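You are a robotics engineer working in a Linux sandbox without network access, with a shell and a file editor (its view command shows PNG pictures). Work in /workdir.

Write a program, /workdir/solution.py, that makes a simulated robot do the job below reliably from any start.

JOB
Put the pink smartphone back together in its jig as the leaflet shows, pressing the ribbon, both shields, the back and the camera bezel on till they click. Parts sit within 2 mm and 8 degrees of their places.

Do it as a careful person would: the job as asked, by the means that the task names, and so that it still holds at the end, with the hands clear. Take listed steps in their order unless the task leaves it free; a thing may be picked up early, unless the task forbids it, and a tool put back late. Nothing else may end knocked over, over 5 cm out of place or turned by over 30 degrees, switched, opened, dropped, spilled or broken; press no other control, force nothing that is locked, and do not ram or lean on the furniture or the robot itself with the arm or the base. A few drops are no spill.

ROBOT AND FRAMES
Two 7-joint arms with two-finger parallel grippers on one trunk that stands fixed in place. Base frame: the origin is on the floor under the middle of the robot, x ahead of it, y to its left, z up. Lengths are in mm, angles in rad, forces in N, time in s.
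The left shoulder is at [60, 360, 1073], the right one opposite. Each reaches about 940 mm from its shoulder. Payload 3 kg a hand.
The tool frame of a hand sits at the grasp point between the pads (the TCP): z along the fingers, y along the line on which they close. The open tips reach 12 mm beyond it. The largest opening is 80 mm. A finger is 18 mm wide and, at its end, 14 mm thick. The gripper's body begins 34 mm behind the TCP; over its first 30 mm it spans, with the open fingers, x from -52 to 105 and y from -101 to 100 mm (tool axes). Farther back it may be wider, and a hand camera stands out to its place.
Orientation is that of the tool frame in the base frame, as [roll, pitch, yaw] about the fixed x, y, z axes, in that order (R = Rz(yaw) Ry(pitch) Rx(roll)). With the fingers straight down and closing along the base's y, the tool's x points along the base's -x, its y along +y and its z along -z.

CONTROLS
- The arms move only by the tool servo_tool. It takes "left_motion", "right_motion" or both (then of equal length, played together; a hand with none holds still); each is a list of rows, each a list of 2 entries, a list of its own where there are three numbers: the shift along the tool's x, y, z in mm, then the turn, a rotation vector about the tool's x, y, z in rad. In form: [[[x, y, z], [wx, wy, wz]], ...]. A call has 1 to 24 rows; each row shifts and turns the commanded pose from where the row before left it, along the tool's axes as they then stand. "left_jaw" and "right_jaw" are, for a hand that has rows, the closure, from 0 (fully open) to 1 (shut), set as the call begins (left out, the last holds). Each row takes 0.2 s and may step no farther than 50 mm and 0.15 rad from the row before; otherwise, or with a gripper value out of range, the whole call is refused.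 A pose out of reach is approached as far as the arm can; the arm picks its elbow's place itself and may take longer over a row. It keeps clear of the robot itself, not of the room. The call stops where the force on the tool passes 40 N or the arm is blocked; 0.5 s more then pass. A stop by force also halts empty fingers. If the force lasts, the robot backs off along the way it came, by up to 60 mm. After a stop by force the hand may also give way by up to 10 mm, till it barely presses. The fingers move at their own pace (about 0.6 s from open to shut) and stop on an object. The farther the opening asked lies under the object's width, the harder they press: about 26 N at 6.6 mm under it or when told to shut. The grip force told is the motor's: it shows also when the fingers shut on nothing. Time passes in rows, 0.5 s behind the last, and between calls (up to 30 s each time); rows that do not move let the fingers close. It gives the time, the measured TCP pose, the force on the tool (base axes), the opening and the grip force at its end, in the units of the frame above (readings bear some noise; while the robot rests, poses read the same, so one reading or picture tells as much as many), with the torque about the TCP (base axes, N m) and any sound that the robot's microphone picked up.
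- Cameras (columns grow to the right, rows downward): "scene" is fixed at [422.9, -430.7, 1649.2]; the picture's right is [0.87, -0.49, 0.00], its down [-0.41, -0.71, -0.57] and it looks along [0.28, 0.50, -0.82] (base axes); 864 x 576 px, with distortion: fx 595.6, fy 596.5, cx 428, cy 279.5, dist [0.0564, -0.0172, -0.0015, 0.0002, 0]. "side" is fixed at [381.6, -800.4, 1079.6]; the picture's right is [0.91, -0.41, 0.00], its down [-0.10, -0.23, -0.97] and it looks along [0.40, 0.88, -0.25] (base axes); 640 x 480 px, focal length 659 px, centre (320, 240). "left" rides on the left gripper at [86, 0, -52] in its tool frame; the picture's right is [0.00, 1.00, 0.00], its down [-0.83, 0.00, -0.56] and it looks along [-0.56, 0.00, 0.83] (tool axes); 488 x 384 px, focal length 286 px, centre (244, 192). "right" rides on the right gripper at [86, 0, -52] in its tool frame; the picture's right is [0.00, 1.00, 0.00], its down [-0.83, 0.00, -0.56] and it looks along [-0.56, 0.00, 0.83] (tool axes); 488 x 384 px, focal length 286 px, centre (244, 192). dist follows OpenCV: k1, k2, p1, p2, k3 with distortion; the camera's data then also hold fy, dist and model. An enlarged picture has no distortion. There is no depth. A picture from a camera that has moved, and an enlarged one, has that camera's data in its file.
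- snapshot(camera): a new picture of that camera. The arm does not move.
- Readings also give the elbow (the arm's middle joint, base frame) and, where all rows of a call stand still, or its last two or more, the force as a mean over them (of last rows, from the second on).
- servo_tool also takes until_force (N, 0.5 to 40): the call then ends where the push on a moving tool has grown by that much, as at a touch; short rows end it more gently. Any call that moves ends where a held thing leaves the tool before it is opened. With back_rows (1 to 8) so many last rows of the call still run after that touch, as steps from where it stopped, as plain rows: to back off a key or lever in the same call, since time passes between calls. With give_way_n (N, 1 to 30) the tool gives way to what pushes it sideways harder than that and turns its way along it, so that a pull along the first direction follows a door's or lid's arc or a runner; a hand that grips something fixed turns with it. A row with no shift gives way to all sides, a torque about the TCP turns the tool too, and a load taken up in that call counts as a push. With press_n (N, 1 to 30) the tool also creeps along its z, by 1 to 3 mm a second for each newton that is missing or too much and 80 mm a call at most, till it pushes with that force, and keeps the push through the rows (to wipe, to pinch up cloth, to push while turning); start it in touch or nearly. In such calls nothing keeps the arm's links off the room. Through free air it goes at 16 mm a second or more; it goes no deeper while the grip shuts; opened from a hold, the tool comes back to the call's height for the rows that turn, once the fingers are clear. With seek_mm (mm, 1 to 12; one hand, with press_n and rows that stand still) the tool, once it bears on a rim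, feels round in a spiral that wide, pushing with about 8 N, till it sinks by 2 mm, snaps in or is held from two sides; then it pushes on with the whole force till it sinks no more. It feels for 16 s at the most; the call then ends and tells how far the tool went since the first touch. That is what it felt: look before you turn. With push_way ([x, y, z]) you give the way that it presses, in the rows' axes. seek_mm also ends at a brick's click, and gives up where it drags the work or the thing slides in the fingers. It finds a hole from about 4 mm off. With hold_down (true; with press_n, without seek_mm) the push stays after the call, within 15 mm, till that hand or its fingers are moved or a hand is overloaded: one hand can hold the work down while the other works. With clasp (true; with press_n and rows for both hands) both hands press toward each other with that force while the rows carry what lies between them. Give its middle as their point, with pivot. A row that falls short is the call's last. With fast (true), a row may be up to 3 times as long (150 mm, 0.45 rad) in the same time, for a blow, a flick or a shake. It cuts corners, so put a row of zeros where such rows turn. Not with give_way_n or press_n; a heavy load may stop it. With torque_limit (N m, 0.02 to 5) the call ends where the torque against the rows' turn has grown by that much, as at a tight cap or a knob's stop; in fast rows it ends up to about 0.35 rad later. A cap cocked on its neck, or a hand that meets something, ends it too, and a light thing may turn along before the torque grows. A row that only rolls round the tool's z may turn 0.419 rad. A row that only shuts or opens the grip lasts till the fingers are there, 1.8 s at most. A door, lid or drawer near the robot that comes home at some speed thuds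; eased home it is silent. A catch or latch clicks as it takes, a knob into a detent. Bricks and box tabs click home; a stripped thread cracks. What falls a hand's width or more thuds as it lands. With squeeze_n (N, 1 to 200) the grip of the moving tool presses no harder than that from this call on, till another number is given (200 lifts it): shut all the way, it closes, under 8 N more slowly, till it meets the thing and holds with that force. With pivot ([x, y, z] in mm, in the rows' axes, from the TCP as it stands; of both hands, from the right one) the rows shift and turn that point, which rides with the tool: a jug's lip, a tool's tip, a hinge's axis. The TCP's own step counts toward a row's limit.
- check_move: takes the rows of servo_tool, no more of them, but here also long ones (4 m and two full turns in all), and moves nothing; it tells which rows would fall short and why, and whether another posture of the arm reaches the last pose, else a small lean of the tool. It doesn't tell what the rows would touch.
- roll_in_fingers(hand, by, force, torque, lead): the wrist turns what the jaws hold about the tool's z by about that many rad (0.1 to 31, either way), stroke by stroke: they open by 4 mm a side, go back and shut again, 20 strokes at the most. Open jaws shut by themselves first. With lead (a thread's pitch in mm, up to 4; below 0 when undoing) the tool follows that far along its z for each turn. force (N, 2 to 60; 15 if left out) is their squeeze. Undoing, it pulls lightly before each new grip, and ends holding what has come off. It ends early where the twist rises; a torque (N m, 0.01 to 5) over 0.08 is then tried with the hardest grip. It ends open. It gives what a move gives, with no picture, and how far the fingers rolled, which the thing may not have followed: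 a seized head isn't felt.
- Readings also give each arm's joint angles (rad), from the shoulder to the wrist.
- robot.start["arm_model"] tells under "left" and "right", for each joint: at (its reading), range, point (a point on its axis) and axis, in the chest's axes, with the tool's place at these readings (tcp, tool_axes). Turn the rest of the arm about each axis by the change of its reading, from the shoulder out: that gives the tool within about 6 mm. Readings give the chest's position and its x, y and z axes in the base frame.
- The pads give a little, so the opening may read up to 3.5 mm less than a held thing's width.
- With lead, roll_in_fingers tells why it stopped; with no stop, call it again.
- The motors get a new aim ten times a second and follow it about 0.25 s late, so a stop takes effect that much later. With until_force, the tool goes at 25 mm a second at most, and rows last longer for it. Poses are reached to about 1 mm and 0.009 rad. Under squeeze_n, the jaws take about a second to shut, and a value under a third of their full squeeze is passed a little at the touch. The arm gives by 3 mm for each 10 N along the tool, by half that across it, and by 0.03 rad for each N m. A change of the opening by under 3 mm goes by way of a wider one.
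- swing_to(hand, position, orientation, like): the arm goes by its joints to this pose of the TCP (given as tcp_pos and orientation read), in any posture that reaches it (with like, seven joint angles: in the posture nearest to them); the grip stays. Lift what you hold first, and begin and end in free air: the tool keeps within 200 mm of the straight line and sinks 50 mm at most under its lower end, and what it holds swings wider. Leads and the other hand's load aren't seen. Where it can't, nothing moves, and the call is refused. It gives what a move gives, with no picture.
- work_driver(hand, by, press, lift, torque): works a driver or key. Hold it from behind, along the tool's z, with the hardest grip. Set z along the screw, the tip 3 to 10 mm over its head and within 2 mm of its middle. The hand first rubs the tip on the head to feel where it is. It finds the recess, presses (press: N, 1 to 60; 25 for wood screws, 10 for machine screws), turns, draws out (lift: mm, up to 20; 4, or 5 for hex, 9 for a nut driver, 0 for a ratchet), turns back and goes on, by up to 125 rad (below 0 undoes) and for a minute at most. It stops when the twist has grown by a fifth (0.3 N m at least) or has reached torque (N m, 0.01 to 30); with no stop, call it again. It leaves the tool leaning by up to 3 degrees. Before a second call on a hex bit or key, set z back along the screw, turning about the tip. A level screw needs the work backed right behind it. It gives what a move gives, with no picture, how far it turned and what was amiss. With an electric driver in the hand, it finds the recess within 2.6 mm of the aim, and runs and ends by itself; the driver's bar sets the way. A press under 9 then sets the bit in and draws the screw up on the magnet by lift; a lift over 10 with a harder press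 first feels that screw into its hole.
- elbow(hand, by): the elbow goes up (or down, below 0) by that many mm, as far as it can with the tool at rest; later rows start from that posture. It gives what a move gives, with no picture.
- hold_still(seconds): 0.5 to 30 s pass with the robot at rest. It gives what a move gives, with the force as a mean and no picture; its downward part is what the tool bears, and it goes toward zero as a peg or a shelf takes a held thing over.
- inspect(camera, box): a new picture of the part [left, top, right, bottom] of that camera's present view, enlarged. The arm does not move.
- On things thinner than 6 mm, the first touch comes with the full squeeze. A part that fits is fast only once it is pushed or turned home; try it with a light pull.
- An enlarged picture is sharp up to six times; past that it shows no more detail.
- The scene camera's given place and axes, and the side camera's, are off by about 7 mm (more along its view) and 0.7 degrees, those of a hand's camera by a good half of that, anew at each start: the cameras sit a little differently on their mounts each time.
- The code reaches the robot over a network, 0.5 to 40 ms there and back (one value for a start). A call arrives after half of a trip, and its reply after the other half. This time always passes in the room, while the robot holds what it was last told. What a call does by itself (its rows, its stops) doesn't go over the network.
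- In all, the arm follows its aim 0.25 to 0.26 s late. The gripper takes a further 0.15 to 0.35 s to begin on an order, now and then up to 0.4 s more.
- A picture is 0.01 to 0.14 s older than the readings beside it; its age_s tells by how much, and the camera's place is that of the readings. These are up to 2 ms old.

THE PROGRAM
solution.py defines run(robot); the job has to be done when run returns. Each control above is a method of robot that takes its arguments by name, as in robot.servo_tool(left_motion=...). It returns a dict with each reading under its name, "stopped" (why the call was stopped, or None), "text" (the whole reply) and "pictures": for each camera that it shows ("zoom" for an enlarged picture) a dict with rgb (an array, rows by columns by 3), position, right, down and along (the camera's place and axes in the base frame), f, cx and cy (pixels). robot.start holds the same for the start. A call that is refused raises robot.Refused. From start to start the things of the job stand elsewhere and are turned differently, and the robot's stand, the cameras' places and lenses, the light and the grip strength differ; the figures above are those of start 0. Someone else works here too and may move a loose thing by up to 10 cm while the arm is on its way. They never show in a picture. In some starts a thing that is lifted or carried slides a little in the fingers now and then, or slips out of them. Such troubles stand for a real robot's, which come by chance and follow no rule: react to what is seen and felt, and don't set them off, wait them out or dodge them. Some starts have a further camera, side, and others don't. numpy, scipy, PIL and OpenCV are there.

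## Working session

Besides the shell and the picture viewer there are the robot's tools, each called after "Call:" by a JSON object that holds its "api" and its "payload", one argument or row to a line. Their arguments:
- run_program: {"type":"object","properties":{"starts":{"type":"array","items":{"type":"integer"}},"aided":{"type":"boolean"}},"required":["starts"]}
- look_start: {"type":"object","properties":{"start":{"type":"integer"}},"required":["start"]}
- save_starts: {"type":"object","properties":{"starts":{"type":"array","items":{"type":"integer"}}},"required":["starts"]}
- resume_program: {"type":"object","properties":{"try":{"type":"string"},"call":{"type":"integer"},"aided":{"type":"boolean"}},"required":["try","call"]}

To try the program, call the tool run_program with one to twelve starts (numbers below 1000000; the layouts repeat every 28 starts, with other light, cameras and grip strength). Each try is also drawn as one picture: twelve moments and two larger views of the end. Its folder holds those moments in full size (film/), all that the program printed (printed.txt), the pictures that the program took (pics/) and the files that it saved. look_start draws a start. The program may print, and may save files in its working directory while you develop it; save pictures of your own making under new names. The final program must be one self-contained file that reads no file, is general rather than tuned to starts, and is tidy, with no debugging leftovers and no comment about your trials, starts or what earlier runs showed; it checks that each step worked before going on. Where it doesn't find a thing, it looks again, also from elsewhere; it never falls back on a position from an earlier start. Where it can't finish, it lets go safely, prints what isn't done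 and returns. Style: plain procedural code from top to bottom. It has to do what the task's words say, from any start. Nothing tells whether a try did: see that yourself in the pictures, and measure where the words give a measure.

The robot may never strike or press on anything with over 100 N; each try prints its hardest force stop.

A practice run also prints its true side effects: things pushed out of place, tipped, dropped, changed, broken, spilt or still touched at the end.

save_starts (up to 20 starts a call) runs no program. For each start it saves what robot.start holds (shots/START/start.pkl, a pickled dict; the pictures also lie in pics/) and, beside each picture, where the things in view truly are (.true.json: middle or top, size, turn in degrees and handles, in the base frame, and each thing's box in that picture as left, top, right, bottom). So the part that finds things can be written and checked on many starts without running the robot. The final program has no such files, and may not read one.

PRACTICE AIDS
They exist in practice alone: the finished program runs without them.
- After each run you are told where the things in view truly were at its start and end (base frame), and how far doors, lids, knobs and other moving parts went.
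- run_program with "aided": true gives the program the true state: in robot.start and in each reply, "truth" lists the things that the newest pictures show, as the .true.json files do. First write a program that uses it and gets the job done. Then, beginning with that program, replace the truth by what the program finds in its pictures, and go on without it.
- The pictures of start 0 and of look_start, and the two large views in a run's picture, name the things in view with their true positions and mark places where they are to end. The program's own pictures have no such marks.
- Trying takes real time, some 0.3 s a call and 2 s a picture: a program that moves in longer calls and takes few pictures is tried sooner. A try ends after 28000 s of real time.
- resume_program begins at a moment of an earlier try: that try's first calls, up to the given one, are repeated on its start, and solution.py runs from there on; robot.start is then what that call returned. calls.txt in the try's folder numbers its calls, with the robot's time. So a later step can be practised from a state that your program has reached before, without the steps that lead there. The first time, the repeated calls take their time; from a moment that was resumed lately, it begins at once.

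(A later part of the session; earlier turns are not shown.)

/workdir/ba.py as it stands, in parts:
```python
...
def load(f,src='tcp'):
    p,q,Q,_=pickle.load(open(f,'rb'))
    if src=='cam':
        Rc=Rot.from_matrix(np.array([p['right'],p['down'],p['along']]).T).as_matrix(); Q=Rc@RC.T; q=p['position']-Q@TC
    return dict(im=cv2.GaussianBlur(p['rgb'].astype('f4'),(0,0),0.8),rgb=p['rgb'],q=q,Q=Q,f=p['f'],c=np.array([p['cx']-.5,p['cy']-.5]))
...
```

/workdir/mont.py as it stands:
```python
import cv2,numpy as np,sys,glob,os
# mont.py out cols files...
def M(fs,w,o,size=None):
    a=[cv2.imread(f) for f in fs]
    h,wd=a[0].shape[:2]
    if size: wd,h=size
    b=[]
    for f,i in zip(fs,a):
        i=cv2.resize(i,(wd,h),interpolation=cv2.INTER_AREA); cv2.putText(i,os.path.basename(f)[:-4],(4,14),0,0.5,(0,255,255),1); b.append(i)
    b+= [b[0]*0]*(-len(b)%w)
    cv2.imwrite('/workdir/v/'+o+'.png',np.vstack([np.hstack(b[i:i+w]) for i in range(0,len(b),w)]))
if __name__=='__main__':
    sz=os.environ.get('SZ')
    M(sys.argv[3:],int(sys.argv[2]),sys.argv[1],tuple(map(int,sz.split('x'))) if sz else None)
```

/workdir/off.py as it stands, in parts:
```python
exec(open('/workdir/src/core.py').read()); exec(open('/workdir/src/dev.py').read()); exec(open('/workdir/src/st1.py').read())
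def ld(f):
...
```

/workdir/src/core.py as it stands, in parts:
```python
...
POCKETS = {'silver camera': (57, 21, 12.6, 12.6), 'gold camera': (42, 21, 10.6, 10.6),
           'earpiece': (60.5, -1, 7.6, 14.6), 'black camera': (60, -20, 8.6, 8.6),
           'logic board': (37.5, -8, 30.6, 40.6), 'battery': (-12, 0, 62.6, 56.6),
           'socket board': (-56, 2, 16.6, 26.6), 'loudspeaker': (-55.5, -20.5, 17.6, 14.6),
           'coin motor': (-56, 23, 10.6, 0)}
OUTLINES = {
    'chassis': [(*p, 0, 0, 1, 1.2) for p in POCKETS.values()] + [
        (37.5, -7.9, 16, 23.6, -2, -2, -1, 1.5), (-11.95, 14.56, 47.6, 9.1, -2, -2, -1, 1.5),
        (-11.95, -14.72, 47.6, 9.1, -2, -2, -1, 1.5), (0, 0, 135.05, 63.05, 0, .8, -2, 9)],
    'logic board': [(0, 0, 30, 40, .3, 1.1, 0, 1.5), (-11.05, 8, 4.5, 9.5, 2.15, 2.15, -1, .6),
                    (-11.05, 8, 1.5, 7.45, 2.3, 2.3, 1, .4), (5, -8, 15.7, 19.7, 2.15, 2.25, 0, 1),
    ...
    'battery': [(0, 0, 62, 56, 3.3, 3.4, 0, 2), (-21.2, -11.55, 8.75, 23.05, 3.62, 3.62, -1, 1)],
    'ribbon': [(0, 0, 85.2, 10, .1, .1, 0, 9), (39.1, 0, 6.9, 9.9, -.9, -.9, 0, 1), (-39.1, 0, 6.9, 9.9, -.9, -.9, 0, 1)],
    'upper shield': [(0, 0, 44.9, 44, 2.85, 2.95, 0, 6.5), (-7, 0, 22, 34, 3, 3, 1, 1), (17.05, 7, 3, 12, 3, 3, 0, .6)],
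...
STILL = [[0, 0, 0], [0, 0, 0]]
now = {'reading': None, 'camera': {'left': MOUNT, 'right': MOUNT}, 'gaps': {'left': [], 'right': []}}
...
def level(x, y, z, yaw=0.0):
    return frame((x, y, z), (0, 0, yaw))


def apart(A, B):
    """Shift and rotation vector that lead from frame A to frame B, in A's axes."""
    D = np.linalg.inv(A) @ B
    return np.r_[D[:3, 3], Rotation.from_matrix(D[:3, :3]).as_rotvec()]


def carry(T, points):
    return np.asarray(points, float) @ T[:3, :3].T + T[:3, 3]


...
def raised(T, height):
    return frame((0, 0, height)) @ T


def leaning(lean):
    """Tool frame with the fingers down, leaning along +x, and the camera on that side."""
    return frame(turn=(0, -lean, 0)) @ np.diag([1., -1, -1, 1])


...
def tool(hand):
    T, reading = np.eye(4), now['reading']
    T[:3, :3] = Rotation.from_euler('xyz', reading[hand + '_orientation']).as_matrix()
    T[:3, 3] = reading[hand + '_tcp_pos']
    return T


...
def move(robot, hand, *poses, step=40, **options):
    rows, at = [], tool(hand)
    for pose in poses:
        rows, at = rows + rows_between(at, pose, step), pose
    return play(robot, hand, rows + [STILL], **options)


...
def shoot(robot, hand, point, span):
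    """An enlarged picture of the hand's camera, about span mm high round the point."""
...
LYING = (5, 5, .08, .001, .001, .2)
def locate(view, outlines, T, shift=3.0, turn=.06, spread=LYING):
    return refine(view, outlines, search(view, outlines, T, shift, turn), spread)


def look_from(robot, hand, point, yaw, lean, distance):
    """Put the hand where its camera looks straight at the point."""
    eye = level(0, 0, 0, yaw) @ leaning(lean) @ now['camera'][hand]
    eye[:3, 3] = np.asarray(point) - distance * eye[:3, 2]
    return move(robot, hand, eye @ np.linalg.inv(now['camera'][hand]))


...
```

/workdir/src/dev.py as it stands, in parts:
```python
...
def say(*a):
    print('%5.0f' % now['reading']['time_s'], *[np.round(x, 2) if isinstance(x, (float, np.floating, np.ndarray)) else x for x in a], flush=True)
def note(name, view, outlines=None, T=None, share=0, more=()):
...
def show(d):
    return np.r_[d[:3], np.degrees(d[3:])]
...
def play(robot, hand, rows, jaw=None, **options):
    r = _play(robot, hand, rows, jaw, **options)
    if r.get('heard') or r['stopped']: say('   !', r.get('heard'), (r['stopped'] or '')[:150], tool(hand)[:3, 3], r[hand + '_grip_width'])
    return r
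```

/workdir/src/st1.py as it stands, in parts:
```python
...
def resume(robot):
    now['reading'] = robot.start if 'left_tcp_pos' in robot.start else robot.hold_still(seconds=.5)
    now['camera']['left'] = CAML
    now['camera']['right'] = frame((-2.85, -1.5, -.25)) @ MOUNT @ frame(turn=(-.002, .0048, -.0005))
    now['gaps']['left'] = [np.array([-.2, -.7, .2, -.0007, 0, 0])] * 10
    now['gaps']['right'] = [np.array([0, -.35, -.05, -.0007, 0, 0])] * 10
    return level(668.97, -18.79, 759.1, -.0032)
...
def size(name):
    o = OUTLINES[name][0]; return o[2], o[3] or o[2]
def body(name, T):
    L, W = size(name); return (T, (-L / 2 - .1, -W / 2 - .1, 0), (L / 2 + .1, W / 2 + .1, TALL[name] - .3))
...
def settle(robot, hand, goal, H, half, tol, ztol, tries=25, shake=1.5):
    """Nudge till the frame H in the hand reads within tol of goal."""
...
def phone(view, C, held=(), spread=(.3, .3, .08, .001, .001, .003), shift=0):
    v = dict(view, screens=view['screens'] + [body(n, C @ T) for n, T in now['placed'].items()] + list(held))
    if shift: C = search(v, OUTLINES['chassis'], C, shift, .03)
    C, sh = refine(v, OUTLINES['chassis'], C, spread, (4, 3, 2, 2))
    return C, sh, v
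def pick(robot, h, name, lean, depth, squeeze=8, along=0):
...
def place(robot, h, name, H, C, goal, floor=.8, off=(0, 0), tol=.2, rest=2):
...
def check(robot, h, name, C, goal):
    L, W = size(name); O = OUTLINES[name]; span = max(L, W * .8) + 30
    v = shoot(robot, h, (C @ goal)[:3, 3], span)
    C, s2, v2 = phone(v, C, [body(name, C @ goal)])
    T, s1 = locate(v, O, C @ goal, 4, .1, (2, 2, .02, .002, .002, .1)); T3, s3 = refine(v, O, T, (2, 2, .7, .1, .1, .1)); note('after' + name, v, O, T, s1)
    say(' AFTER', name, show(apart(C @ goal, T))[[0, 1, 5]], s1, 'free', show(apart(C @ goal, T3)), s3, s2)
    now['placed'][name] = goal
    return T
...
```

View /workdir/v/a.png

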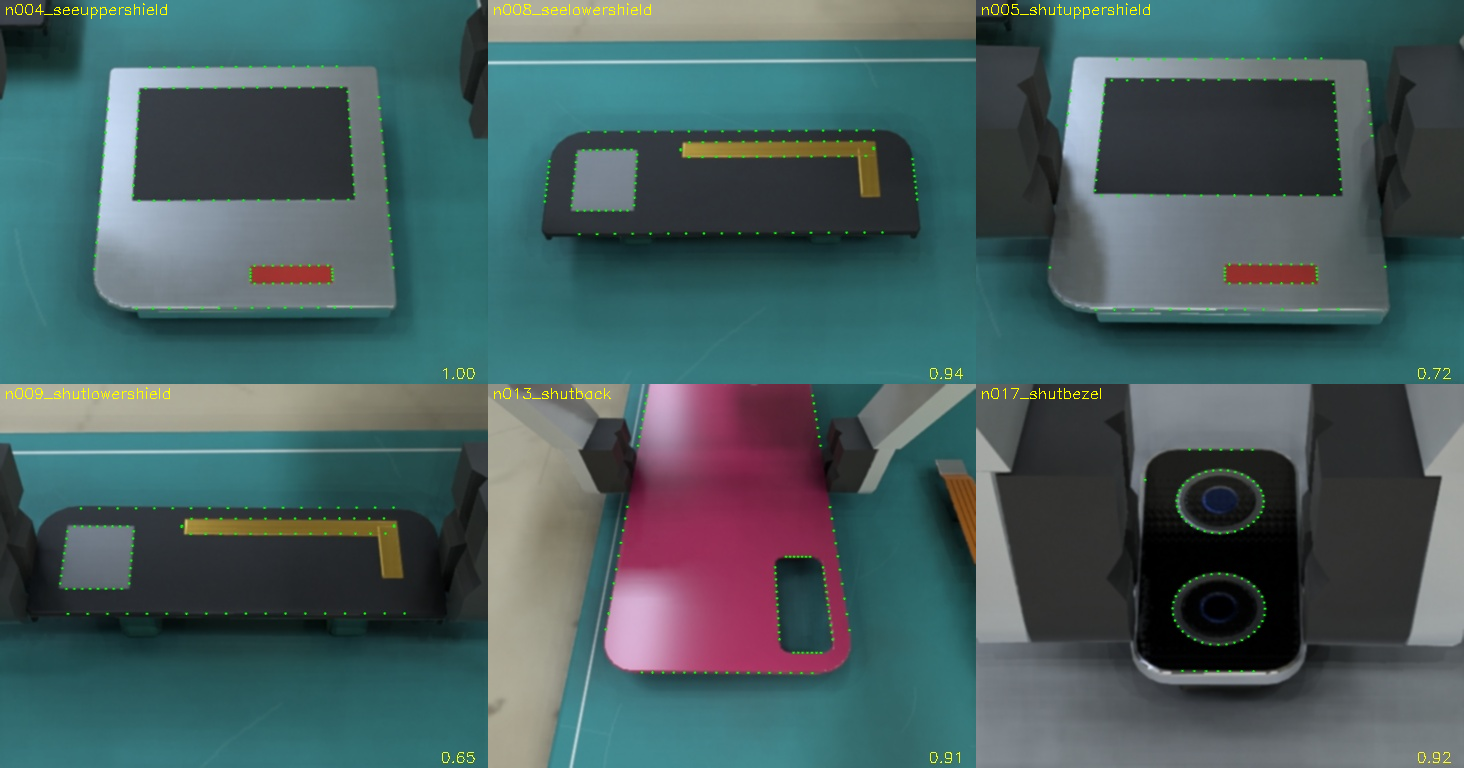

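Call:
{"api": "resume_program", "payload": {
  "try": "015_start1",
  "call": 28,
  "aided": true
}}

```text
start 1: the program ran to its end; ended at 194 s after 91 calls; force stops 0; side effects: pr jig was pushed out of place; picture: runs/024_start1/film.png
truly, at the start (base frame, mm): blue logic board middle [756.0, 283.0, 754.0], turned -90.0 degrees; green socket board middle [755.0, 219.0, 754.0], turned -90.0 degrees; loudspeaker module middle [755.0, 165.0, 755.0], turned -90.0 degrees; large silver camera middle [694.0, 289.0, 756.0], turned -90.0 degrees; gold wide camera middle [694.0, 231.0, 756.0], turned -90.0 degrees; small black camera middle [693.0, 173.0, 755.0], turned -90.0 degrees; red earpiece middle [638.0, 290.0, 755.0], turned -90.0 degrees; coin motor middle [638.0, 231.0, 755.0], turned -90.0 degrees; silver flat battery middle [811.0, -158.0, 755.0], turned -91.0 degrees; orange ribbon strip middle [795.0, -234.0, 753.0], turned -91.0 degrees; steel upper shield middle [717.0, -156.0, 755.0], turned -91.0 degrees; black lower shield middle [674.0, -219.0, 755.0], turned -91.0 degrees; pink back shell middle [760.0, -317.0, 756.0], turned -91.0 degrees; camera bezel middle [637.0, 174.0, 754.0], turned -90.0 degrees; white sorting board middle [694.0, 231.0, 746.0], turned -90.0 degrees; teal sorting board middle [751.0, -235.0, 748.0], turned -91.0 degrees
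truly, at the end (base frame, mm): blue logic board middle [756.0, 283.0, 754.0], turned -90.0 degrees; green socket board middle [755.0, 219.0, 754.0], turned -90.0 degrees; loudspeaker module middle [755.0, 165.0, 755.0], turned -90.0 degrees; silver flat battery middle [811.0, -158.0, 755.0], turned -91.0 degrees; orange ribbon strip middle [795.0, -235.0, 753.0], turned -91.0 degrees; steel upper shield middle [653.0, -135.0, 748.0], turned -154.0 degrees; black lower shield middle [673.0, -219.0, 755.0], turned -91.0 degrees; pink back shell middle [759.0, -317.0, 756.0], turned -91.0 degrees; camera bezel middle [639.0, 172.0, 754.0], turned -90.0 degrees; white sorting board middle [694.0, 231.0, 746.0], turned -90.0 degrees; pink phone chassis middle [669.0, -19.0, 757.0], turned -90.0 degrees; aluminium phone jig middle [669.0, -19.0, 749.0], turned -90.0 degrees; teal sorting board middle [751.0, -235.0, 748.0], turned -91.0 degrees; smartphone leaflet middle [1073.0, 84.0, 873.0], turned -79.0 degrees
   61 pick ribbon 1 [0.48 0.29 0.25] w 9.2 9.6 moved [-0.57  0.23  0.03 -0.    0.05 -0.33] Hy 0.12 0.89
   68 ribbon None [[  0.01  -1.    -0.  ]
 [599.19 128.3  931.66]] [ 599.2  -121.69  929.25] 1246.0
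   70 ribbon None [[ -0.    -0.89   0.46]
 [601.14 103.3  814.06]] [ 599.3  -121.39  929.35] 1246.0
   73    ! None stopped in row 8 (left hand): the arm was blocked; the commanded pose is now the measured one [579.8 181.8 918.2] 79.6
   89 pick upper shield 2 [ 0.31 -0.57 -0.38] w 43.5 12.0 moved [-0.3  -0.47  0.03 -0.03  0.03 -0.03] Hy 0.04 0.65
   94 upper shield None [[ -0.    -1.    -0.  ]
 [598.06 128.79 930.82]] [ 599.71 -120.82  930.54] 1701.9
   96 upper shield None [[  0.    -0.89   0.46]
 [600.91 102.11 815.22]] [ 599.71 -120.74  930.54] 1715.9
  101    ! thud stopped in row 6 (right hand): the held thing left the tool; the commanded pose is now the measured one [ 713.6 -155.2  847.3] 42.0
  115 pick lower shield 1 [0.6  0.56 0.04] w 59.7 11.8 moved [-0.35  0.5   0.01  0.07  0.01 -0.02] Hy 0.11 0.65
  122 lower shield None [[  0.    -1.    -0.01]
 [599.5  131.   932.55]] [ 597.8  -120.81  928.66] 1715.9
  123 lower shield None [[  0.    -0.88   0.47]
 [599.8  100.   813.82]] [ 597.8  -120.61  928.66] 1701.9
  140 pick back 1 [-0.33 -0.12 -0.33] w 65.3 11.3 moved [ 0.1  -0.36  0.   -0.02 -0.    0.01] Hy 0.07 0.96
  148 back None [[ -0.    -1.    -0.01]
 [599.08 132.14 930.74]] [ 599.75 -120.75  927.71] 795.8
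  150 back None [[  0.01  -0.89   0.46]
 [600.08 101.5  815.27]] [ 599.85 -120.62  927.61] 784.0
  152    ! None stopped in row 10 (left hand): the arm was blocked; the commanded pose is now the measured one [577.2 215.8 925.8] 79.6
  162    ! None stopped in row 2 (left hand): the arm was blocked; the commanded pose is now the measured one [576.9 217.8 927.2] 79.6
  162    ! None stopped in row 2 (left hand): the arm was blocked; the commanded pose is now the measured one [576.3 214.7 938.3] 70.7
  177 pick bezel 1 [ 0.06 -0.28 -0.15] w 16.4 8.1 moved [-0.23 -0.3   0.02 -0.01  0.03  0.05] Hy -0.06 0.7
  183 bezel None [[  -0.01    1.     -0.  ]
 [ 601.84 -128.91  930.62]] [600.94 118.59 930.54] 1715.9
  185 bezel None [[   0.      0.89    0.46]
 [ 602.7  -102.1   814.51]] [601.04 118.59 930.44] 1715.9
```

```bash
cd /workdir && python3 - <<'EOF'
import glob,cv2,pickle,numpy as np
ims=[]
for nm in ('upper','lower'):
  for k in (0,1):
    for r in ('023','024'):
        f=sorted(glob.glob(f'runs/{r}_start1/n*side{nm}*.pkl'))[k]
        v,T,_=pickle.load(open(f,'rb')); im=cv2.imdecode(v['image'],1)[::-1,::-1]
        ims.append(cv2.resize(im,(732,576),interpolation=cv2.INTER_CUBIC)[110:430])
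cv2.imwrite('v/a.png',np.vstack([np.hstack(ims[i:i+2]) for i in range(0,8,2)]))
EOF
```

```text
(no output)
```

View /workdir/v/a.png

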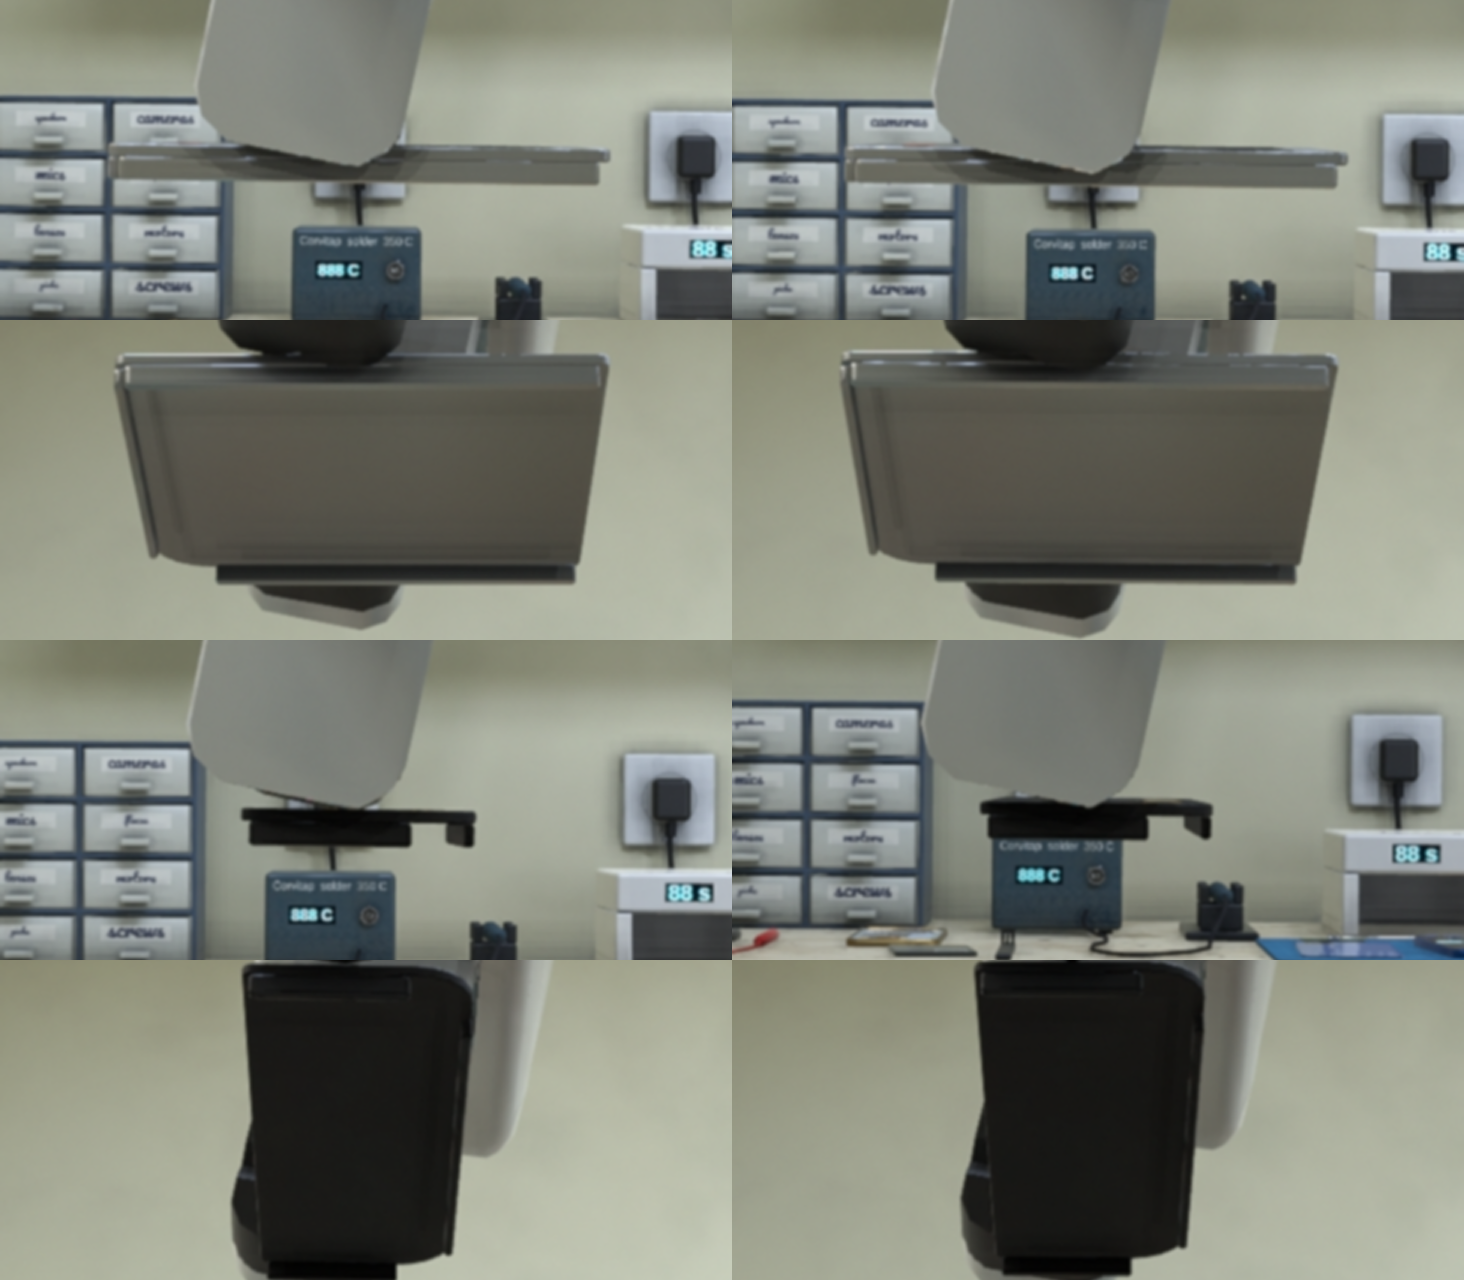

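```bash
cd /workdir && python3 - <<'EOF'
s=open('src/core.py').read()
s=s.replace("'ribbon': [(0, 0, 85.2, 10, .1, .1, 0, 9), (39.1, 0, 6.9, 9.9, -.9, -.9, 0, 1), (-39.1, 0, 6.9, 9.9, -.9, -.9, 0, 1)]","'ribbon': [(0, 0, 85, 10, .6, .6, 0, 9), (39, 0, 6.9, 9.9, -.4, -.4, 0, 1), (-39, 0, 6.9, 9.9, -.4, -.4, 0, 1)]")
open('src/core.py','w').write(s)
EOF
cat > src/e10.py <<'EOF'
def spy(robot, o, P, span, tag, O=None, T=None):
    v = shoot(robot, o, P, span); v['screens'] = []; note(tag, v, O, T)
def lower(robot, h, name, H, C, goal, top=14, start=5, watch=None, step=.7):
    L, W = size(name); O = OUTLINES[name]; span = max(L, W * .8) + 30
    G = C @ goal @ np.linalg.inv(H)
    move(robot, h, raised(tool(h), 15), raised(G, 35), raised(G, 20))
    v = shoot(robot, h, carry(C, (goal[0, 3] * .6, 0, 0)), 80); C, sh, v = phone(v, C, [body(name, v['tool'] @ H)], LYING, 3); note('ch' + name, v, OUTLINES['chassis'], C, sh)
    move(robot, h, raised(C @ goal @ np.linalg.inv(H), start + 3), step=5)
    for k in range(3):
        n = settle(robot, h, raised(C @ goal, start), H, (L / 2, W / 2), .3, .8)
        v = shoot(robot, h, (tool(h) @ H)[:3, 3], span)
        T, s1 = locate(v, O, v['tool'] @ H, 1.5, 0, (1, .15, 1, .002, .02, .002)); C2, s2, v2 = phone(v, C, [body(name, T)])
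        note('hover' + name, v, O, T, s1)
        e = apart(C2 @ goal, T)
        say(' hover', n, show(e), 'slip', show(apart(v['tool'] @ H, T)), 'dC', show(apart(C, C2))[[0, 1, 2, 5]], s1, s2)
        H = np.linalg.inv(v['tool']) @ T; C = C2
        if np.abs(e[:2]).max() < .4: break
    if watch: watch('hover')
    down = tool(h)[:3, :3].T @ [0, 0, -1.]; gone = 0
    while gone < 22:
        r = play(robot, h, [[(down * step).tolist(), [0, 0, 0]], STILL, STILL]); gone += step
        say('push', gone, show(apart(C @ goal, tool(h) @ H))[[0, 1, 2, 4]], r[h + '_mean force'], r[h + '_wrist_torque'])
        if r[h + '_mean force'][2] > top or r['stopped']: break
    if watch: watch('down')
    while r[h + '_mean force'][2] > 3:
        r = play(robot, h, [[(-down * 1).tolist(), [0, 0, 0]], STILL, STILL])
        say('back', show(apart(C @ goal, tool(h) @ H))[[0, 1, 2, 4]], r[h + '_mean force'])
    play(robot, h, [STILL] * 4, jaw=min(80, W + 5))
    move(robot, h, raised(tool(h), 25), step=5)
    if watch: watch('free')
    check(robot, h, name, C, goal)
    return C
def run(robot):
    resume(robot); h = 'right'; C = level(669.3, -19.2, 759.15, -.004)
    for n in POCKETS: now['placed'][n] = level(*POCKETS[n][:2], -2)
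    name = 'ribbon'; goal = level(-12.5, 0, 2.15)
    H = pick(robot, h, name, .1, -.6)
    move(robot, 'left', level(560, 350, 900, 1.5) @ leaning(0))
    look_from(robot, 'left', carry(C, (-12, 0, 2)), 1.57, -.68, 255)
    def watch(tag):
        for u in (-48, 22): spy(robot, 'left', carry(C, (u, 0, 2)), 40, 'spy' + tag)
    lower(robot, h, name, H, C, goal, watch=watch)
EOF
cat src/core.py src/dev.py src/st1.py src/e10.py > solution.py
```

```text
(no output)
```

Call:
{"api": "resume_program", "payload": {
  "try": "020_start1",
  "call": 413,
  "aided": true
}}

```text
start 1: the program ran to its end; ended at 534 s after 53 calls; force stops 0; side effects: pr jig was pushed out of place; picture: runs/025_start1/film.png
truly, at the start (base frame, mm): blue logic board middle [756.0, 283.0, 754.0], turned -90.0 degrees; green socket board middle [755.0, 219.0, 754.0], turned -90.0 degrees; loudspeaker module middle [755.0, 165.0, 755.0], turned -90.0 degrees; large silver camera middle [694.0, 289.0, 756.0], turned -90.0 degrees; gold wide camera middle [694.0, 231.0, 756.0], turned -90.0 degrees; small black camera middle [693.0, 173.0, 755.0], turned -90.0 degrees; red earpiece middle [638.0, 290.0, 755.0], turned -90.0 degrees; coin motor middle [638.0, 231.0, 755.0], turned -90.0 degrees; silver flat battery middle [811.0, -158.0, 755.0], turned -91.0 degrees; orange ribbon strip middle [795.0, -234.0, 753.0], turned -91.0 degrees; steel upper shield middle [717.0, -156.0, 755.0], turned -91.0 degrees; black lower shield middle [674.0, -219.0, 755.0], turned -91.0 degrees; pink back shell middle [760.0, -317.0, 756.0], turned -91.0 degrees; camera bezel middle [637.0, 174.0, 754.0], turned -90.0 degrees; white sorting board middle [694.0, 231.0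, 746.0], turned -90.0 degrees; teal sorting board middle [751.0, -235.0, 748.0], turned -91.0 degrees
truly, at the end (base frame, mm): blue logic board middle [706.0, -27.0, 758.0], turned -90.0 degrees; green socket board middle [615.0, -17.0, 759.0], turned -90.0 degrees; loudspeaker module middle [614.0, -39.0, 760.0], turned -91.0 degrees; large silver camera middle [726.0, 2.0, 760.0], turned -90.0 degrees; gold wide camera middle [711.0, 2.0, 760.0], turned -90.0 degrees; small black camera middle [729.0, -39.0, 759.0], turned -90.0 degrees; red earpiece middle [730.0, -20.0, 759.0], turned -90.0 degrees; coin motor middle [613.0, 5.0, 759.0], turned -102.0 degrees; silver flat battery middle [657.0, -19.0, 759.0], turned -90.0 degrees; orange ribbon strip middle [657.0, -19.0, 762.0], turned -91.0 degrees; steel upper shield middle [717.0, -156.0, 755.0], turned -91.0 degrees; black lower shield middle [674.0, -219.0, 755.0], turned -91.0 degrees; pink back shell middle [760.0, -317.0, 756.0], turned -91.0 degrees; camera bezel middle [637.0, 174.0, 754.0], turned -90.0 degrees; pink phone chassis middle [669.0, -19.0, 757.0], turned -90.0 degrees; aluminium phone jig middle [669.0, -19.0, 749.0], turned -90.0 degrees
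  488 pick ribbon 3 [ 0.17  0.19 -0.34] w 8.9 18.6 moved [-0.34  0.21  0.02  0.    0.05 -0.2 ] Hy 0.12 0.98
  503  hover 3 [ 0.44 -0.06  5.64 -0.07 -0.18  0.11] slip [ 0.19 -0.03  0.28  0.   -0.06  0.01] dC [ 0.11 -0.1   0.01  0.01] 0.97 0.91
  503  hover 0 [ 0.29 -0.04  5.53 -0.07 -0.16  0.12] slip [-0.13 -0.02 -0.11  0.    0.01  0.01] dC [ 0.01 -0.04 -0.   -0.  ] 0.98 0.91
  504 push 0.7 [ 0.52 -0.02  4.58 -0.18] [-0.06, -0.21, -0.23] [-0.05, -0.01, -0.01]
  505 push 1.4 [ 0.42 -0.02  4.58 -0.18] [-0.11, -0.08, 0.25] [0.01, -0.02, 0.0]
  506 push 2.1 [ 0.22 -0.22  3.68 -0.18] [-0.03, -0.06, 0.04] [0.05, 0.03, 0.01]
  507 push 2.8 [ 0.22 -0.22  3.68 -0.18] [0.05, 0.07, 0.2] [0.04, 0.0, -0.05]
  508 push 3.5 [ 0.22 -0.02  2.58 -0.18] [-0.07, 0.03, -0.2] [-0.02, 0.03, -0.02]
  510 push 4.2 [ 0.32 -0.22  1.68 -0.18] [-0.05, 0.05, 0.48] [0.02, 0.03, -0.03]
  511 push 4.9 [ 0.29 -0.22  1.2  -0.01] [0.25, 0.12, 1.77] [-0.03, 0.01, 0.01]
  512 push 5.6 [ 0.51  0.68  0.79 -0.12] [-0.49, -0.62, 1.99] [-0.01, 0.05, 0.02]
  513 push 6.3 [ 0.23  0.5   0.78 -0.24] [-0.43, -0.01, 3.62] [-0.01, 0.0, 0.02]
  514 push 7.0 [ 0.41  0.6   0.69 -0.12] [-0.38, -0.77, 4.4] [0.0, 0.07, 0.01]
  515 push 7.7 [ 0.41  0.6   0.69 -0.12] [0.11, 0.43, 5.68] [-0.04, 0.03, 0.01]
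  516 push 8.4 [ 0.51  0.7   0.69 -0.12] [-2.08, -2.25, 8.64] [0.01, 0.12, 0.01]
  517 push 9.1 [ 0.53  0.7   0.68 -0.24] [0.73, -0.55, 8.96] [0.0, 0.05, 0.02]
  518 push 9.8 [ 0.53  0.7   0.68 -0.24] [0.38, -0.6, 8.87] [-0.04, 0.09, -0.01]
  520 push 10.5 [ 0.63  0.7   0.58 -0.24] [-2.75, -1.43, 11.53] [-0.01, 0.09, -0.02]
  521 push 11.2 [ 0.63  0.7   0.58 -0.24] [-1.71, -2.11, 13.35] [-0.03, 0.13, 0.0]
  522 push 11.9 [ 0.66  0.7   0.57 -0.35] [-1.27, -2.01, 12.97] [-0.04, 0.13, 0.04]
  523 push 12.6 [ 0.63  0.7   0.58 -0.24] [-3.82, -2.38, 15.26] [-0.07, 0.16, 0.01]
  524 back [ 0.73  0.7   0.58 -0.24] [-3.25, -1.65, 13.26]
  525 back [ 0.66  0.7   0.57 -0.35] [-0.53, -1.08, 10.78]
  526 back [ 0.66  0.7   0.67 -0.35] [0.48, -0.69, 9.32]
  527 back [ 0.66  0.7   0.67 -0.35] [1.48, -0.69, 7.14]
  528 back [ 0.36  0.6   0.67 -0.35] [1.04, -0.35, 4.99]
  530 back [-0.04  0.5   0.87 -0.35] [1.33, -0.26, 3.49]
  531 back [-0.77  0.6   0.58 -0.24] [0.73, -0.38, 2.53]
  534  AFTER ribbon [-0.08 -0.27 -0.61] 0.83 free [-0.3  -0.26  0.46 -0.03  1.5  -0.62] 1.0 0.73
```

```bash
cd /workdir && SZ=732x576 python3 mont.py a 2 runs/025_start1/n*spy*.jpg; ls runs/025_start1/*.jpg
```

```text
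runs/025_start1/n000_seeribbon.jpg
runs/025_start1/n001_shutribbon.jpg
runs/025_start1/n002_chribbon.jpg
runs/025_start1/n003_hoverribbon.jpg
runs/025_start1/n004_hoverribbon.jpg
runs/025_start1/n005_spyhover.jpg
runs/025_start1/n006_spyhover.jpg
runs/025_start1/n007_spydown.jpg
runs/025_start1/n008_spydown.jpg
runs/025_start1/n009_spyfree.jpg
runs/025_start1/n010_spyfree.jpg
runs/025_start1/n011_afterribbon.jpg
```

View /workdir/v/a.png

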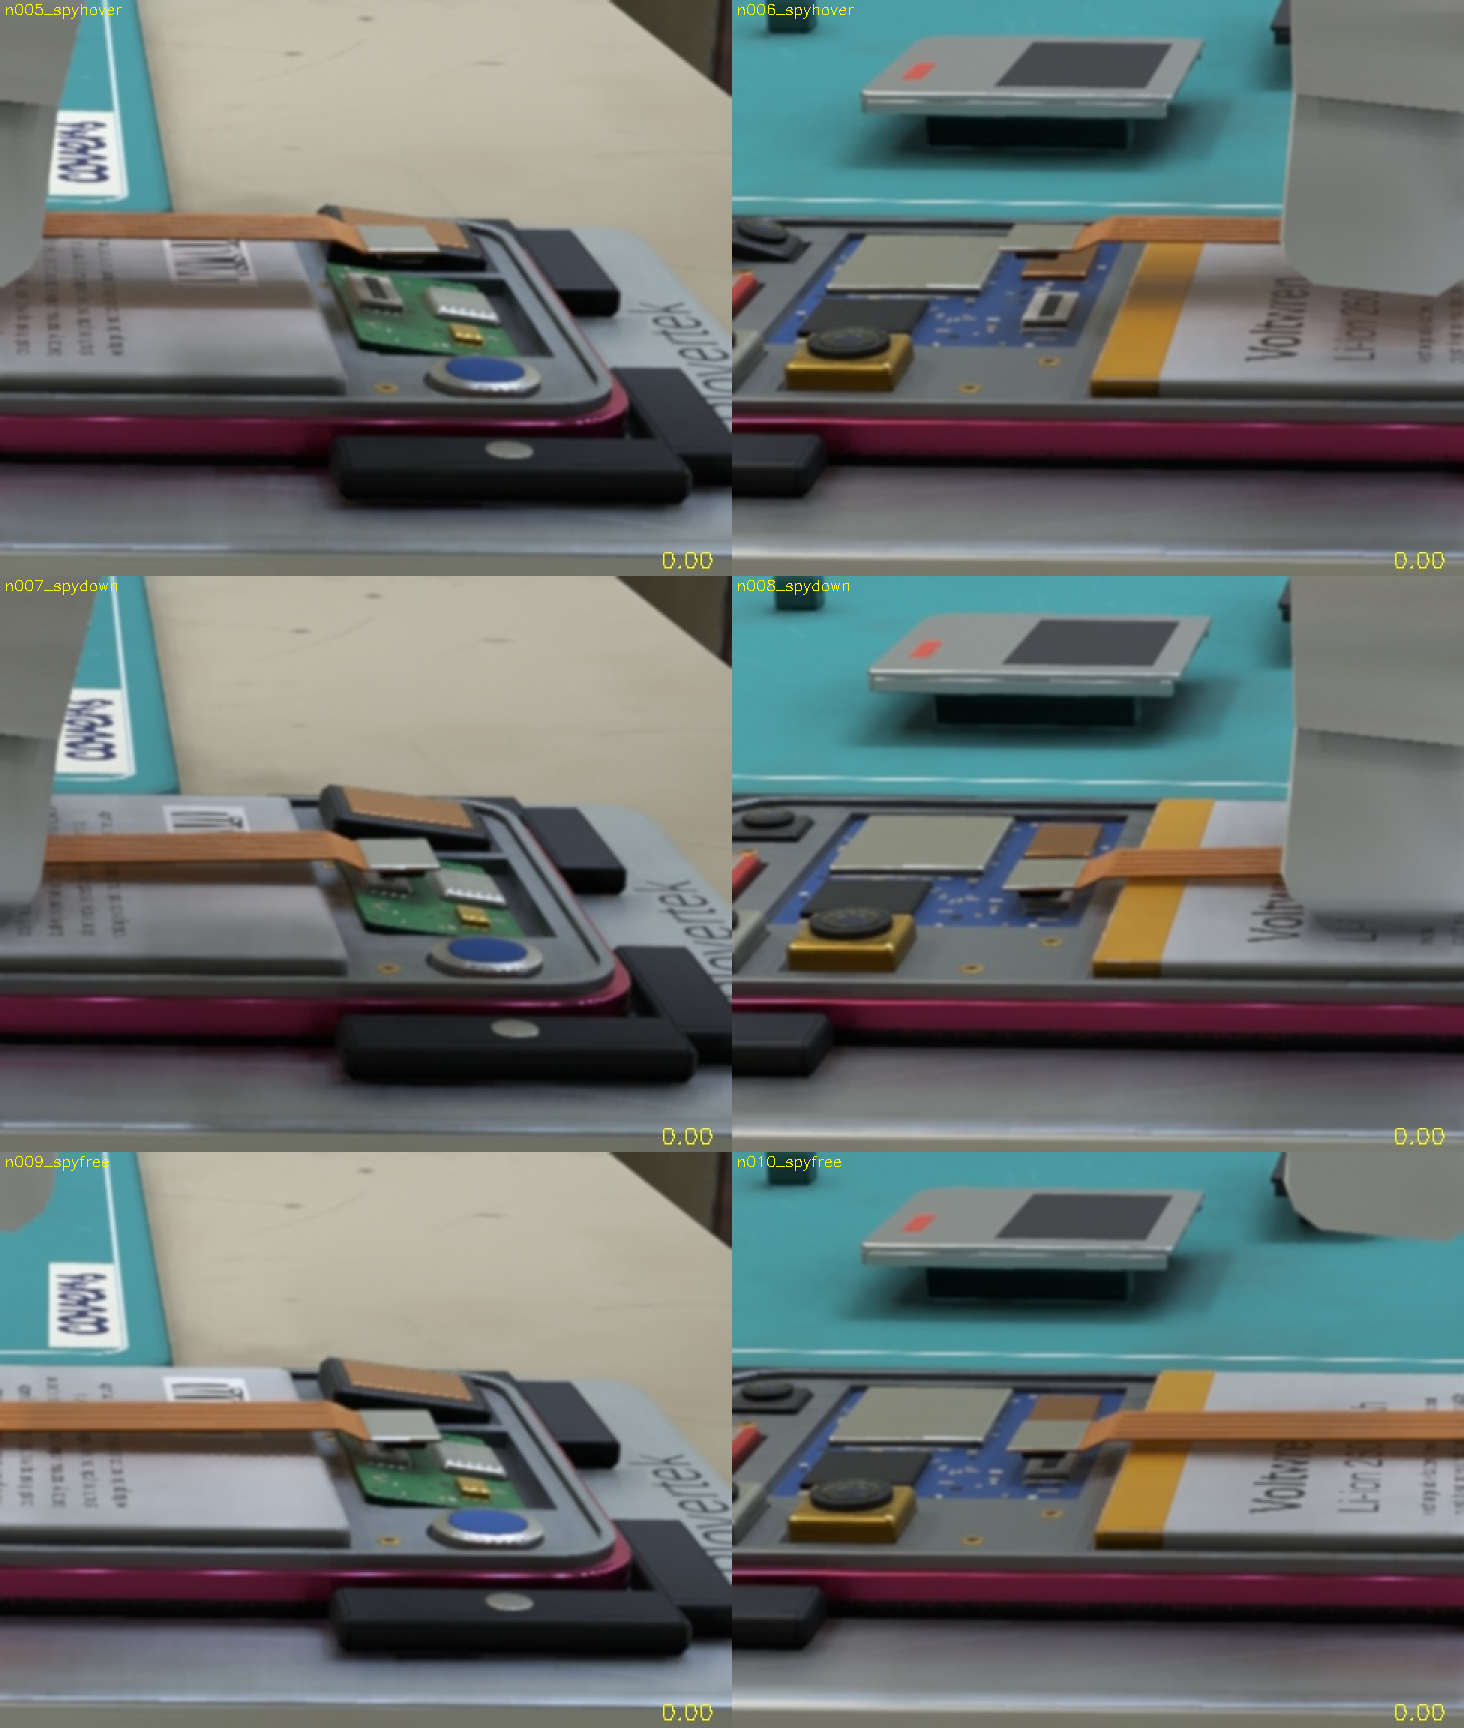

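```bash
cd /workdir && ls runs/019_start1/film runs/020_start1/film runs/020_start1/pics; SZ=732x576 python3 mont.py a 2 runs/019_start1/n073*.jpg runs/020_start1/n000*.jpg runs/025_start1/n011*.jpg runs/020_start1/n009*.jpg
```

```text
runs/019_start1/film:
00_47s.png
01_65s.png
02_88s.png
03_104s.png
04_131s.png
05_153s.png
06_192s.png
07_226s.png
08_282s.png
09_334s.png
10_413s.png
11_471s.png

runs/020_start1/film:
00_47s.png
01_71s.png
02_88s.png
03_110s.png
04_138s.png
05_172s.png
06_203s.png
07_254s.png
08_314s.png
09_390s.png
10_456s.png
11_545s.png

runs/020_start1/pics:
461_zoom.json
461_zoom.png
464_zoom.json
464_zoom.png
468_zoom.json
468_zoom.png
471_zoom.json
471_zoom.png
481_zoom.json
481_zoom.png
484_zoom.json
484_zoom.png
488_zoom.json
488_zoom.png
515_zoom.json
515_zoom.png
```

View /workdir/v/a.png

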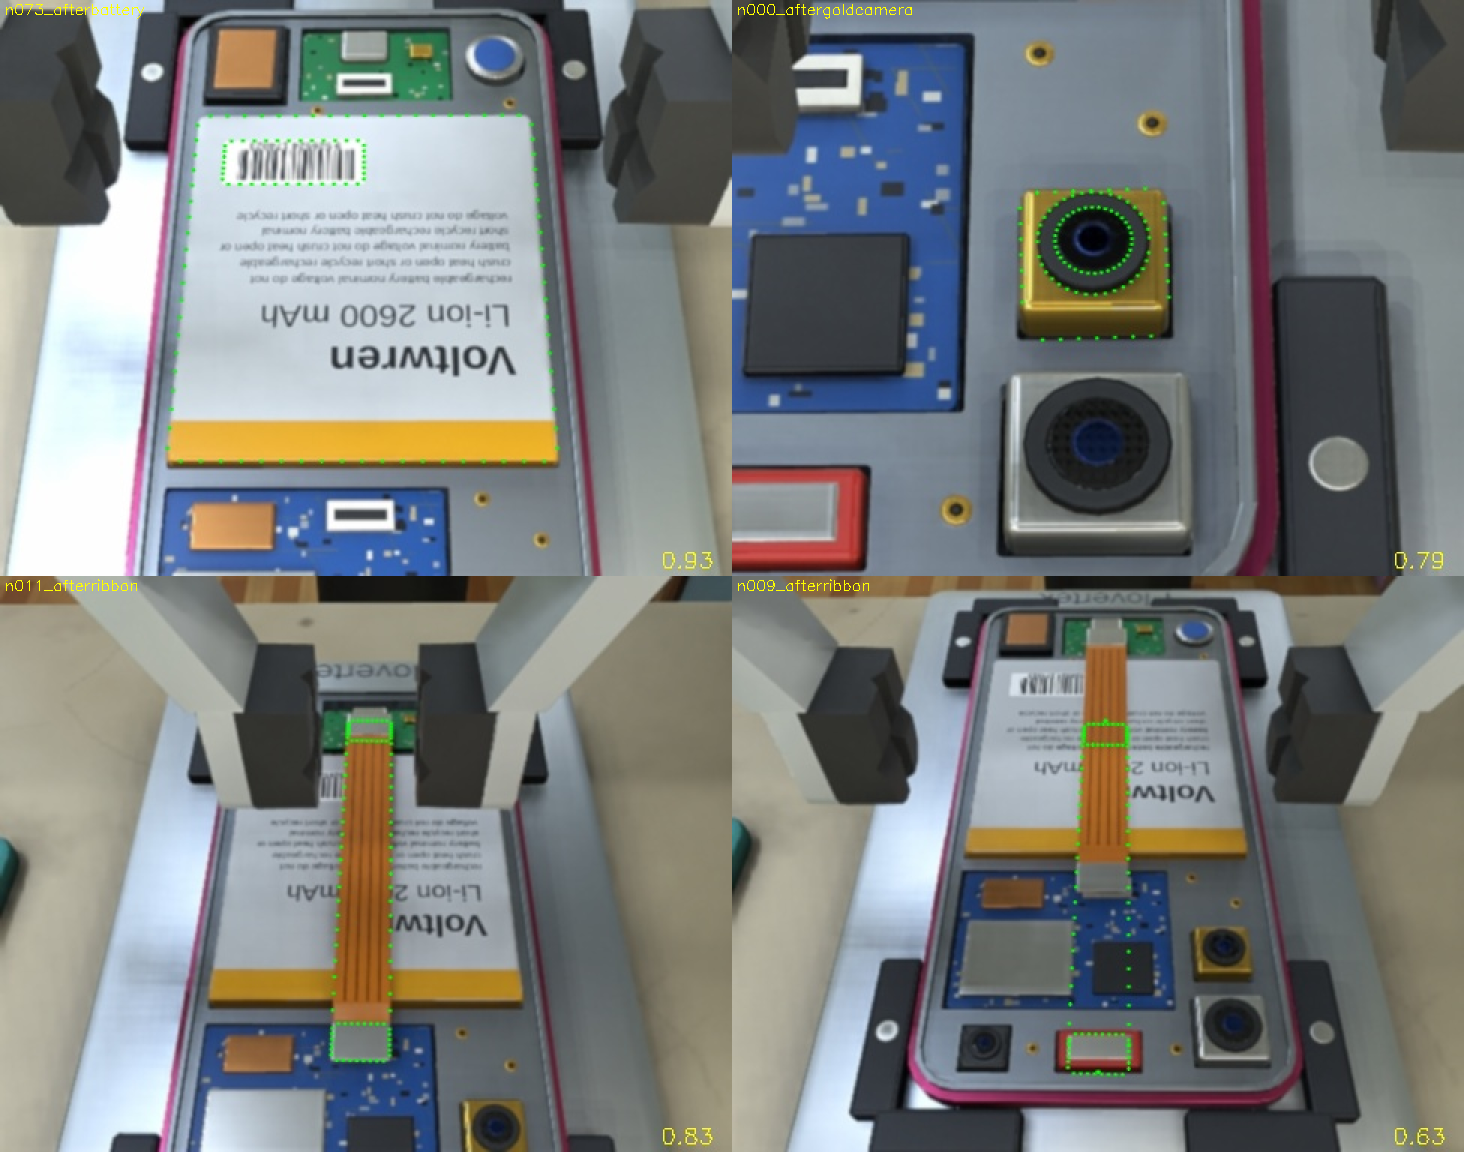

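```bash
cd /workdir && cat > src/e11.py <<'EOF'
def spy(robot, o, P, span, tag, O=None, T=None):
    v = shoot(robot, o, P, span); v['screens'] = []; note(tag, v, O, T)
def push(robot, h, G, top, step=1.0):
    move(robot, h, raised(G, 15), jaw=0); move(robot, h, raised(G, 3.5), step=3)
    down = tool(h)[:3, :3].T @ [0, 0, -1.]; gone = 0; log = []
    while gone < 24:
        r = play(robot, h, [[(down * step).tolist(), [0, 0, 0]], STILL, STILL]); gone += step
        log.append('%.1f:%.0f%s' % (tool(h)[2, 3] - G[2, 3], r[h + '_mean force'][2], r.get('heard', '')))
        if r[h + '_mean force'][2] > top or r['stopped']: break
    xy = tool(h)[:2, 3] - G[:2, 3]; f = r[h + '_mean force']
    for k in range(4):
        r = play(robot, h, [[(-down * (gone + 2) / 4).tolist(), [0, 0, 0]], STILL, STILL])
        log.append('%.1f:%.0f%s' % (tool(h)[2, 3] - G[2, 3], r[h + '_mean force'][2], r.get('heard', '')))
    say('push', xy, f, ' '.join(log))
    move(robot, h, raised(tool(h), 22), jaw=50, step=10)
def run(robot):
    C = resume(robot); h = 'left'
    for name, depth in (('logic board', -.4), ('socket board', -.4)):
        H = pick(robot, h, name, .25, depth)
        C = place(robot, h, name, H, C, level(*POCKETS[name][:2], -2), tol=.25)
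    move(robot, h, raised(tool(h), 40), level(560, 350, 900, 1.5) @ leaning(0))
    look_from(robot, 'left', carry(C, (-12, 0, 2)), 1.57, -.68, 255)
    h = 'right'; move(robot, h, level(650, -250, 850) @ leaning(.25)); name = 'battery'
    H = pick(robot, h, name, .25, .7, 10)
    C = place(robot, h, name, H, C, level(*POCKETS[name][:2], -2), tol=.3)
    for name, goal, lean, depth, along, floor, top, spans in (
            ('ribbon', level(-12.5, 0, 2.15), .15, -.6, 0, 1.8, 2.75, (-48, 22)), ('lower shield', level(-56, 0, 0), .25, .5, 0, .8, 3, (-56,)),
            ('upper shield', level(43.5, -8, 0), .25, .5, -12, .8, 3, (43,)), ('back', level(0, 0, 0), .25, 1, 0, -5, 5, (-50, 50))):
        H = pick(robot, h, name, lean, depth, 10, along)
        C = place(robot, h, name, H, C, goal, floor=floor, tol=.3, rest=1.5)
        for u in spans: spy(robot, 'left', carry(C, (u, 0, 2)), 50, 'spyloose')
        push(robot, h, C @ level(*goal[:2, 3], top + 12) @ leaning(0), 15 if name == 'ribbon' else 28)
        for u in spans: spy(robot, 'left', carry(C, (u, 0, 2)), 50, 'spypressed')
        now['placed'].pop(name); check(robot, h, name, C, goal)
    print(C.tolist())
EOF
cat src/core.py src/dev.py src/st1.py src/e11.py > solution.py
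```

```text
(no output)
```

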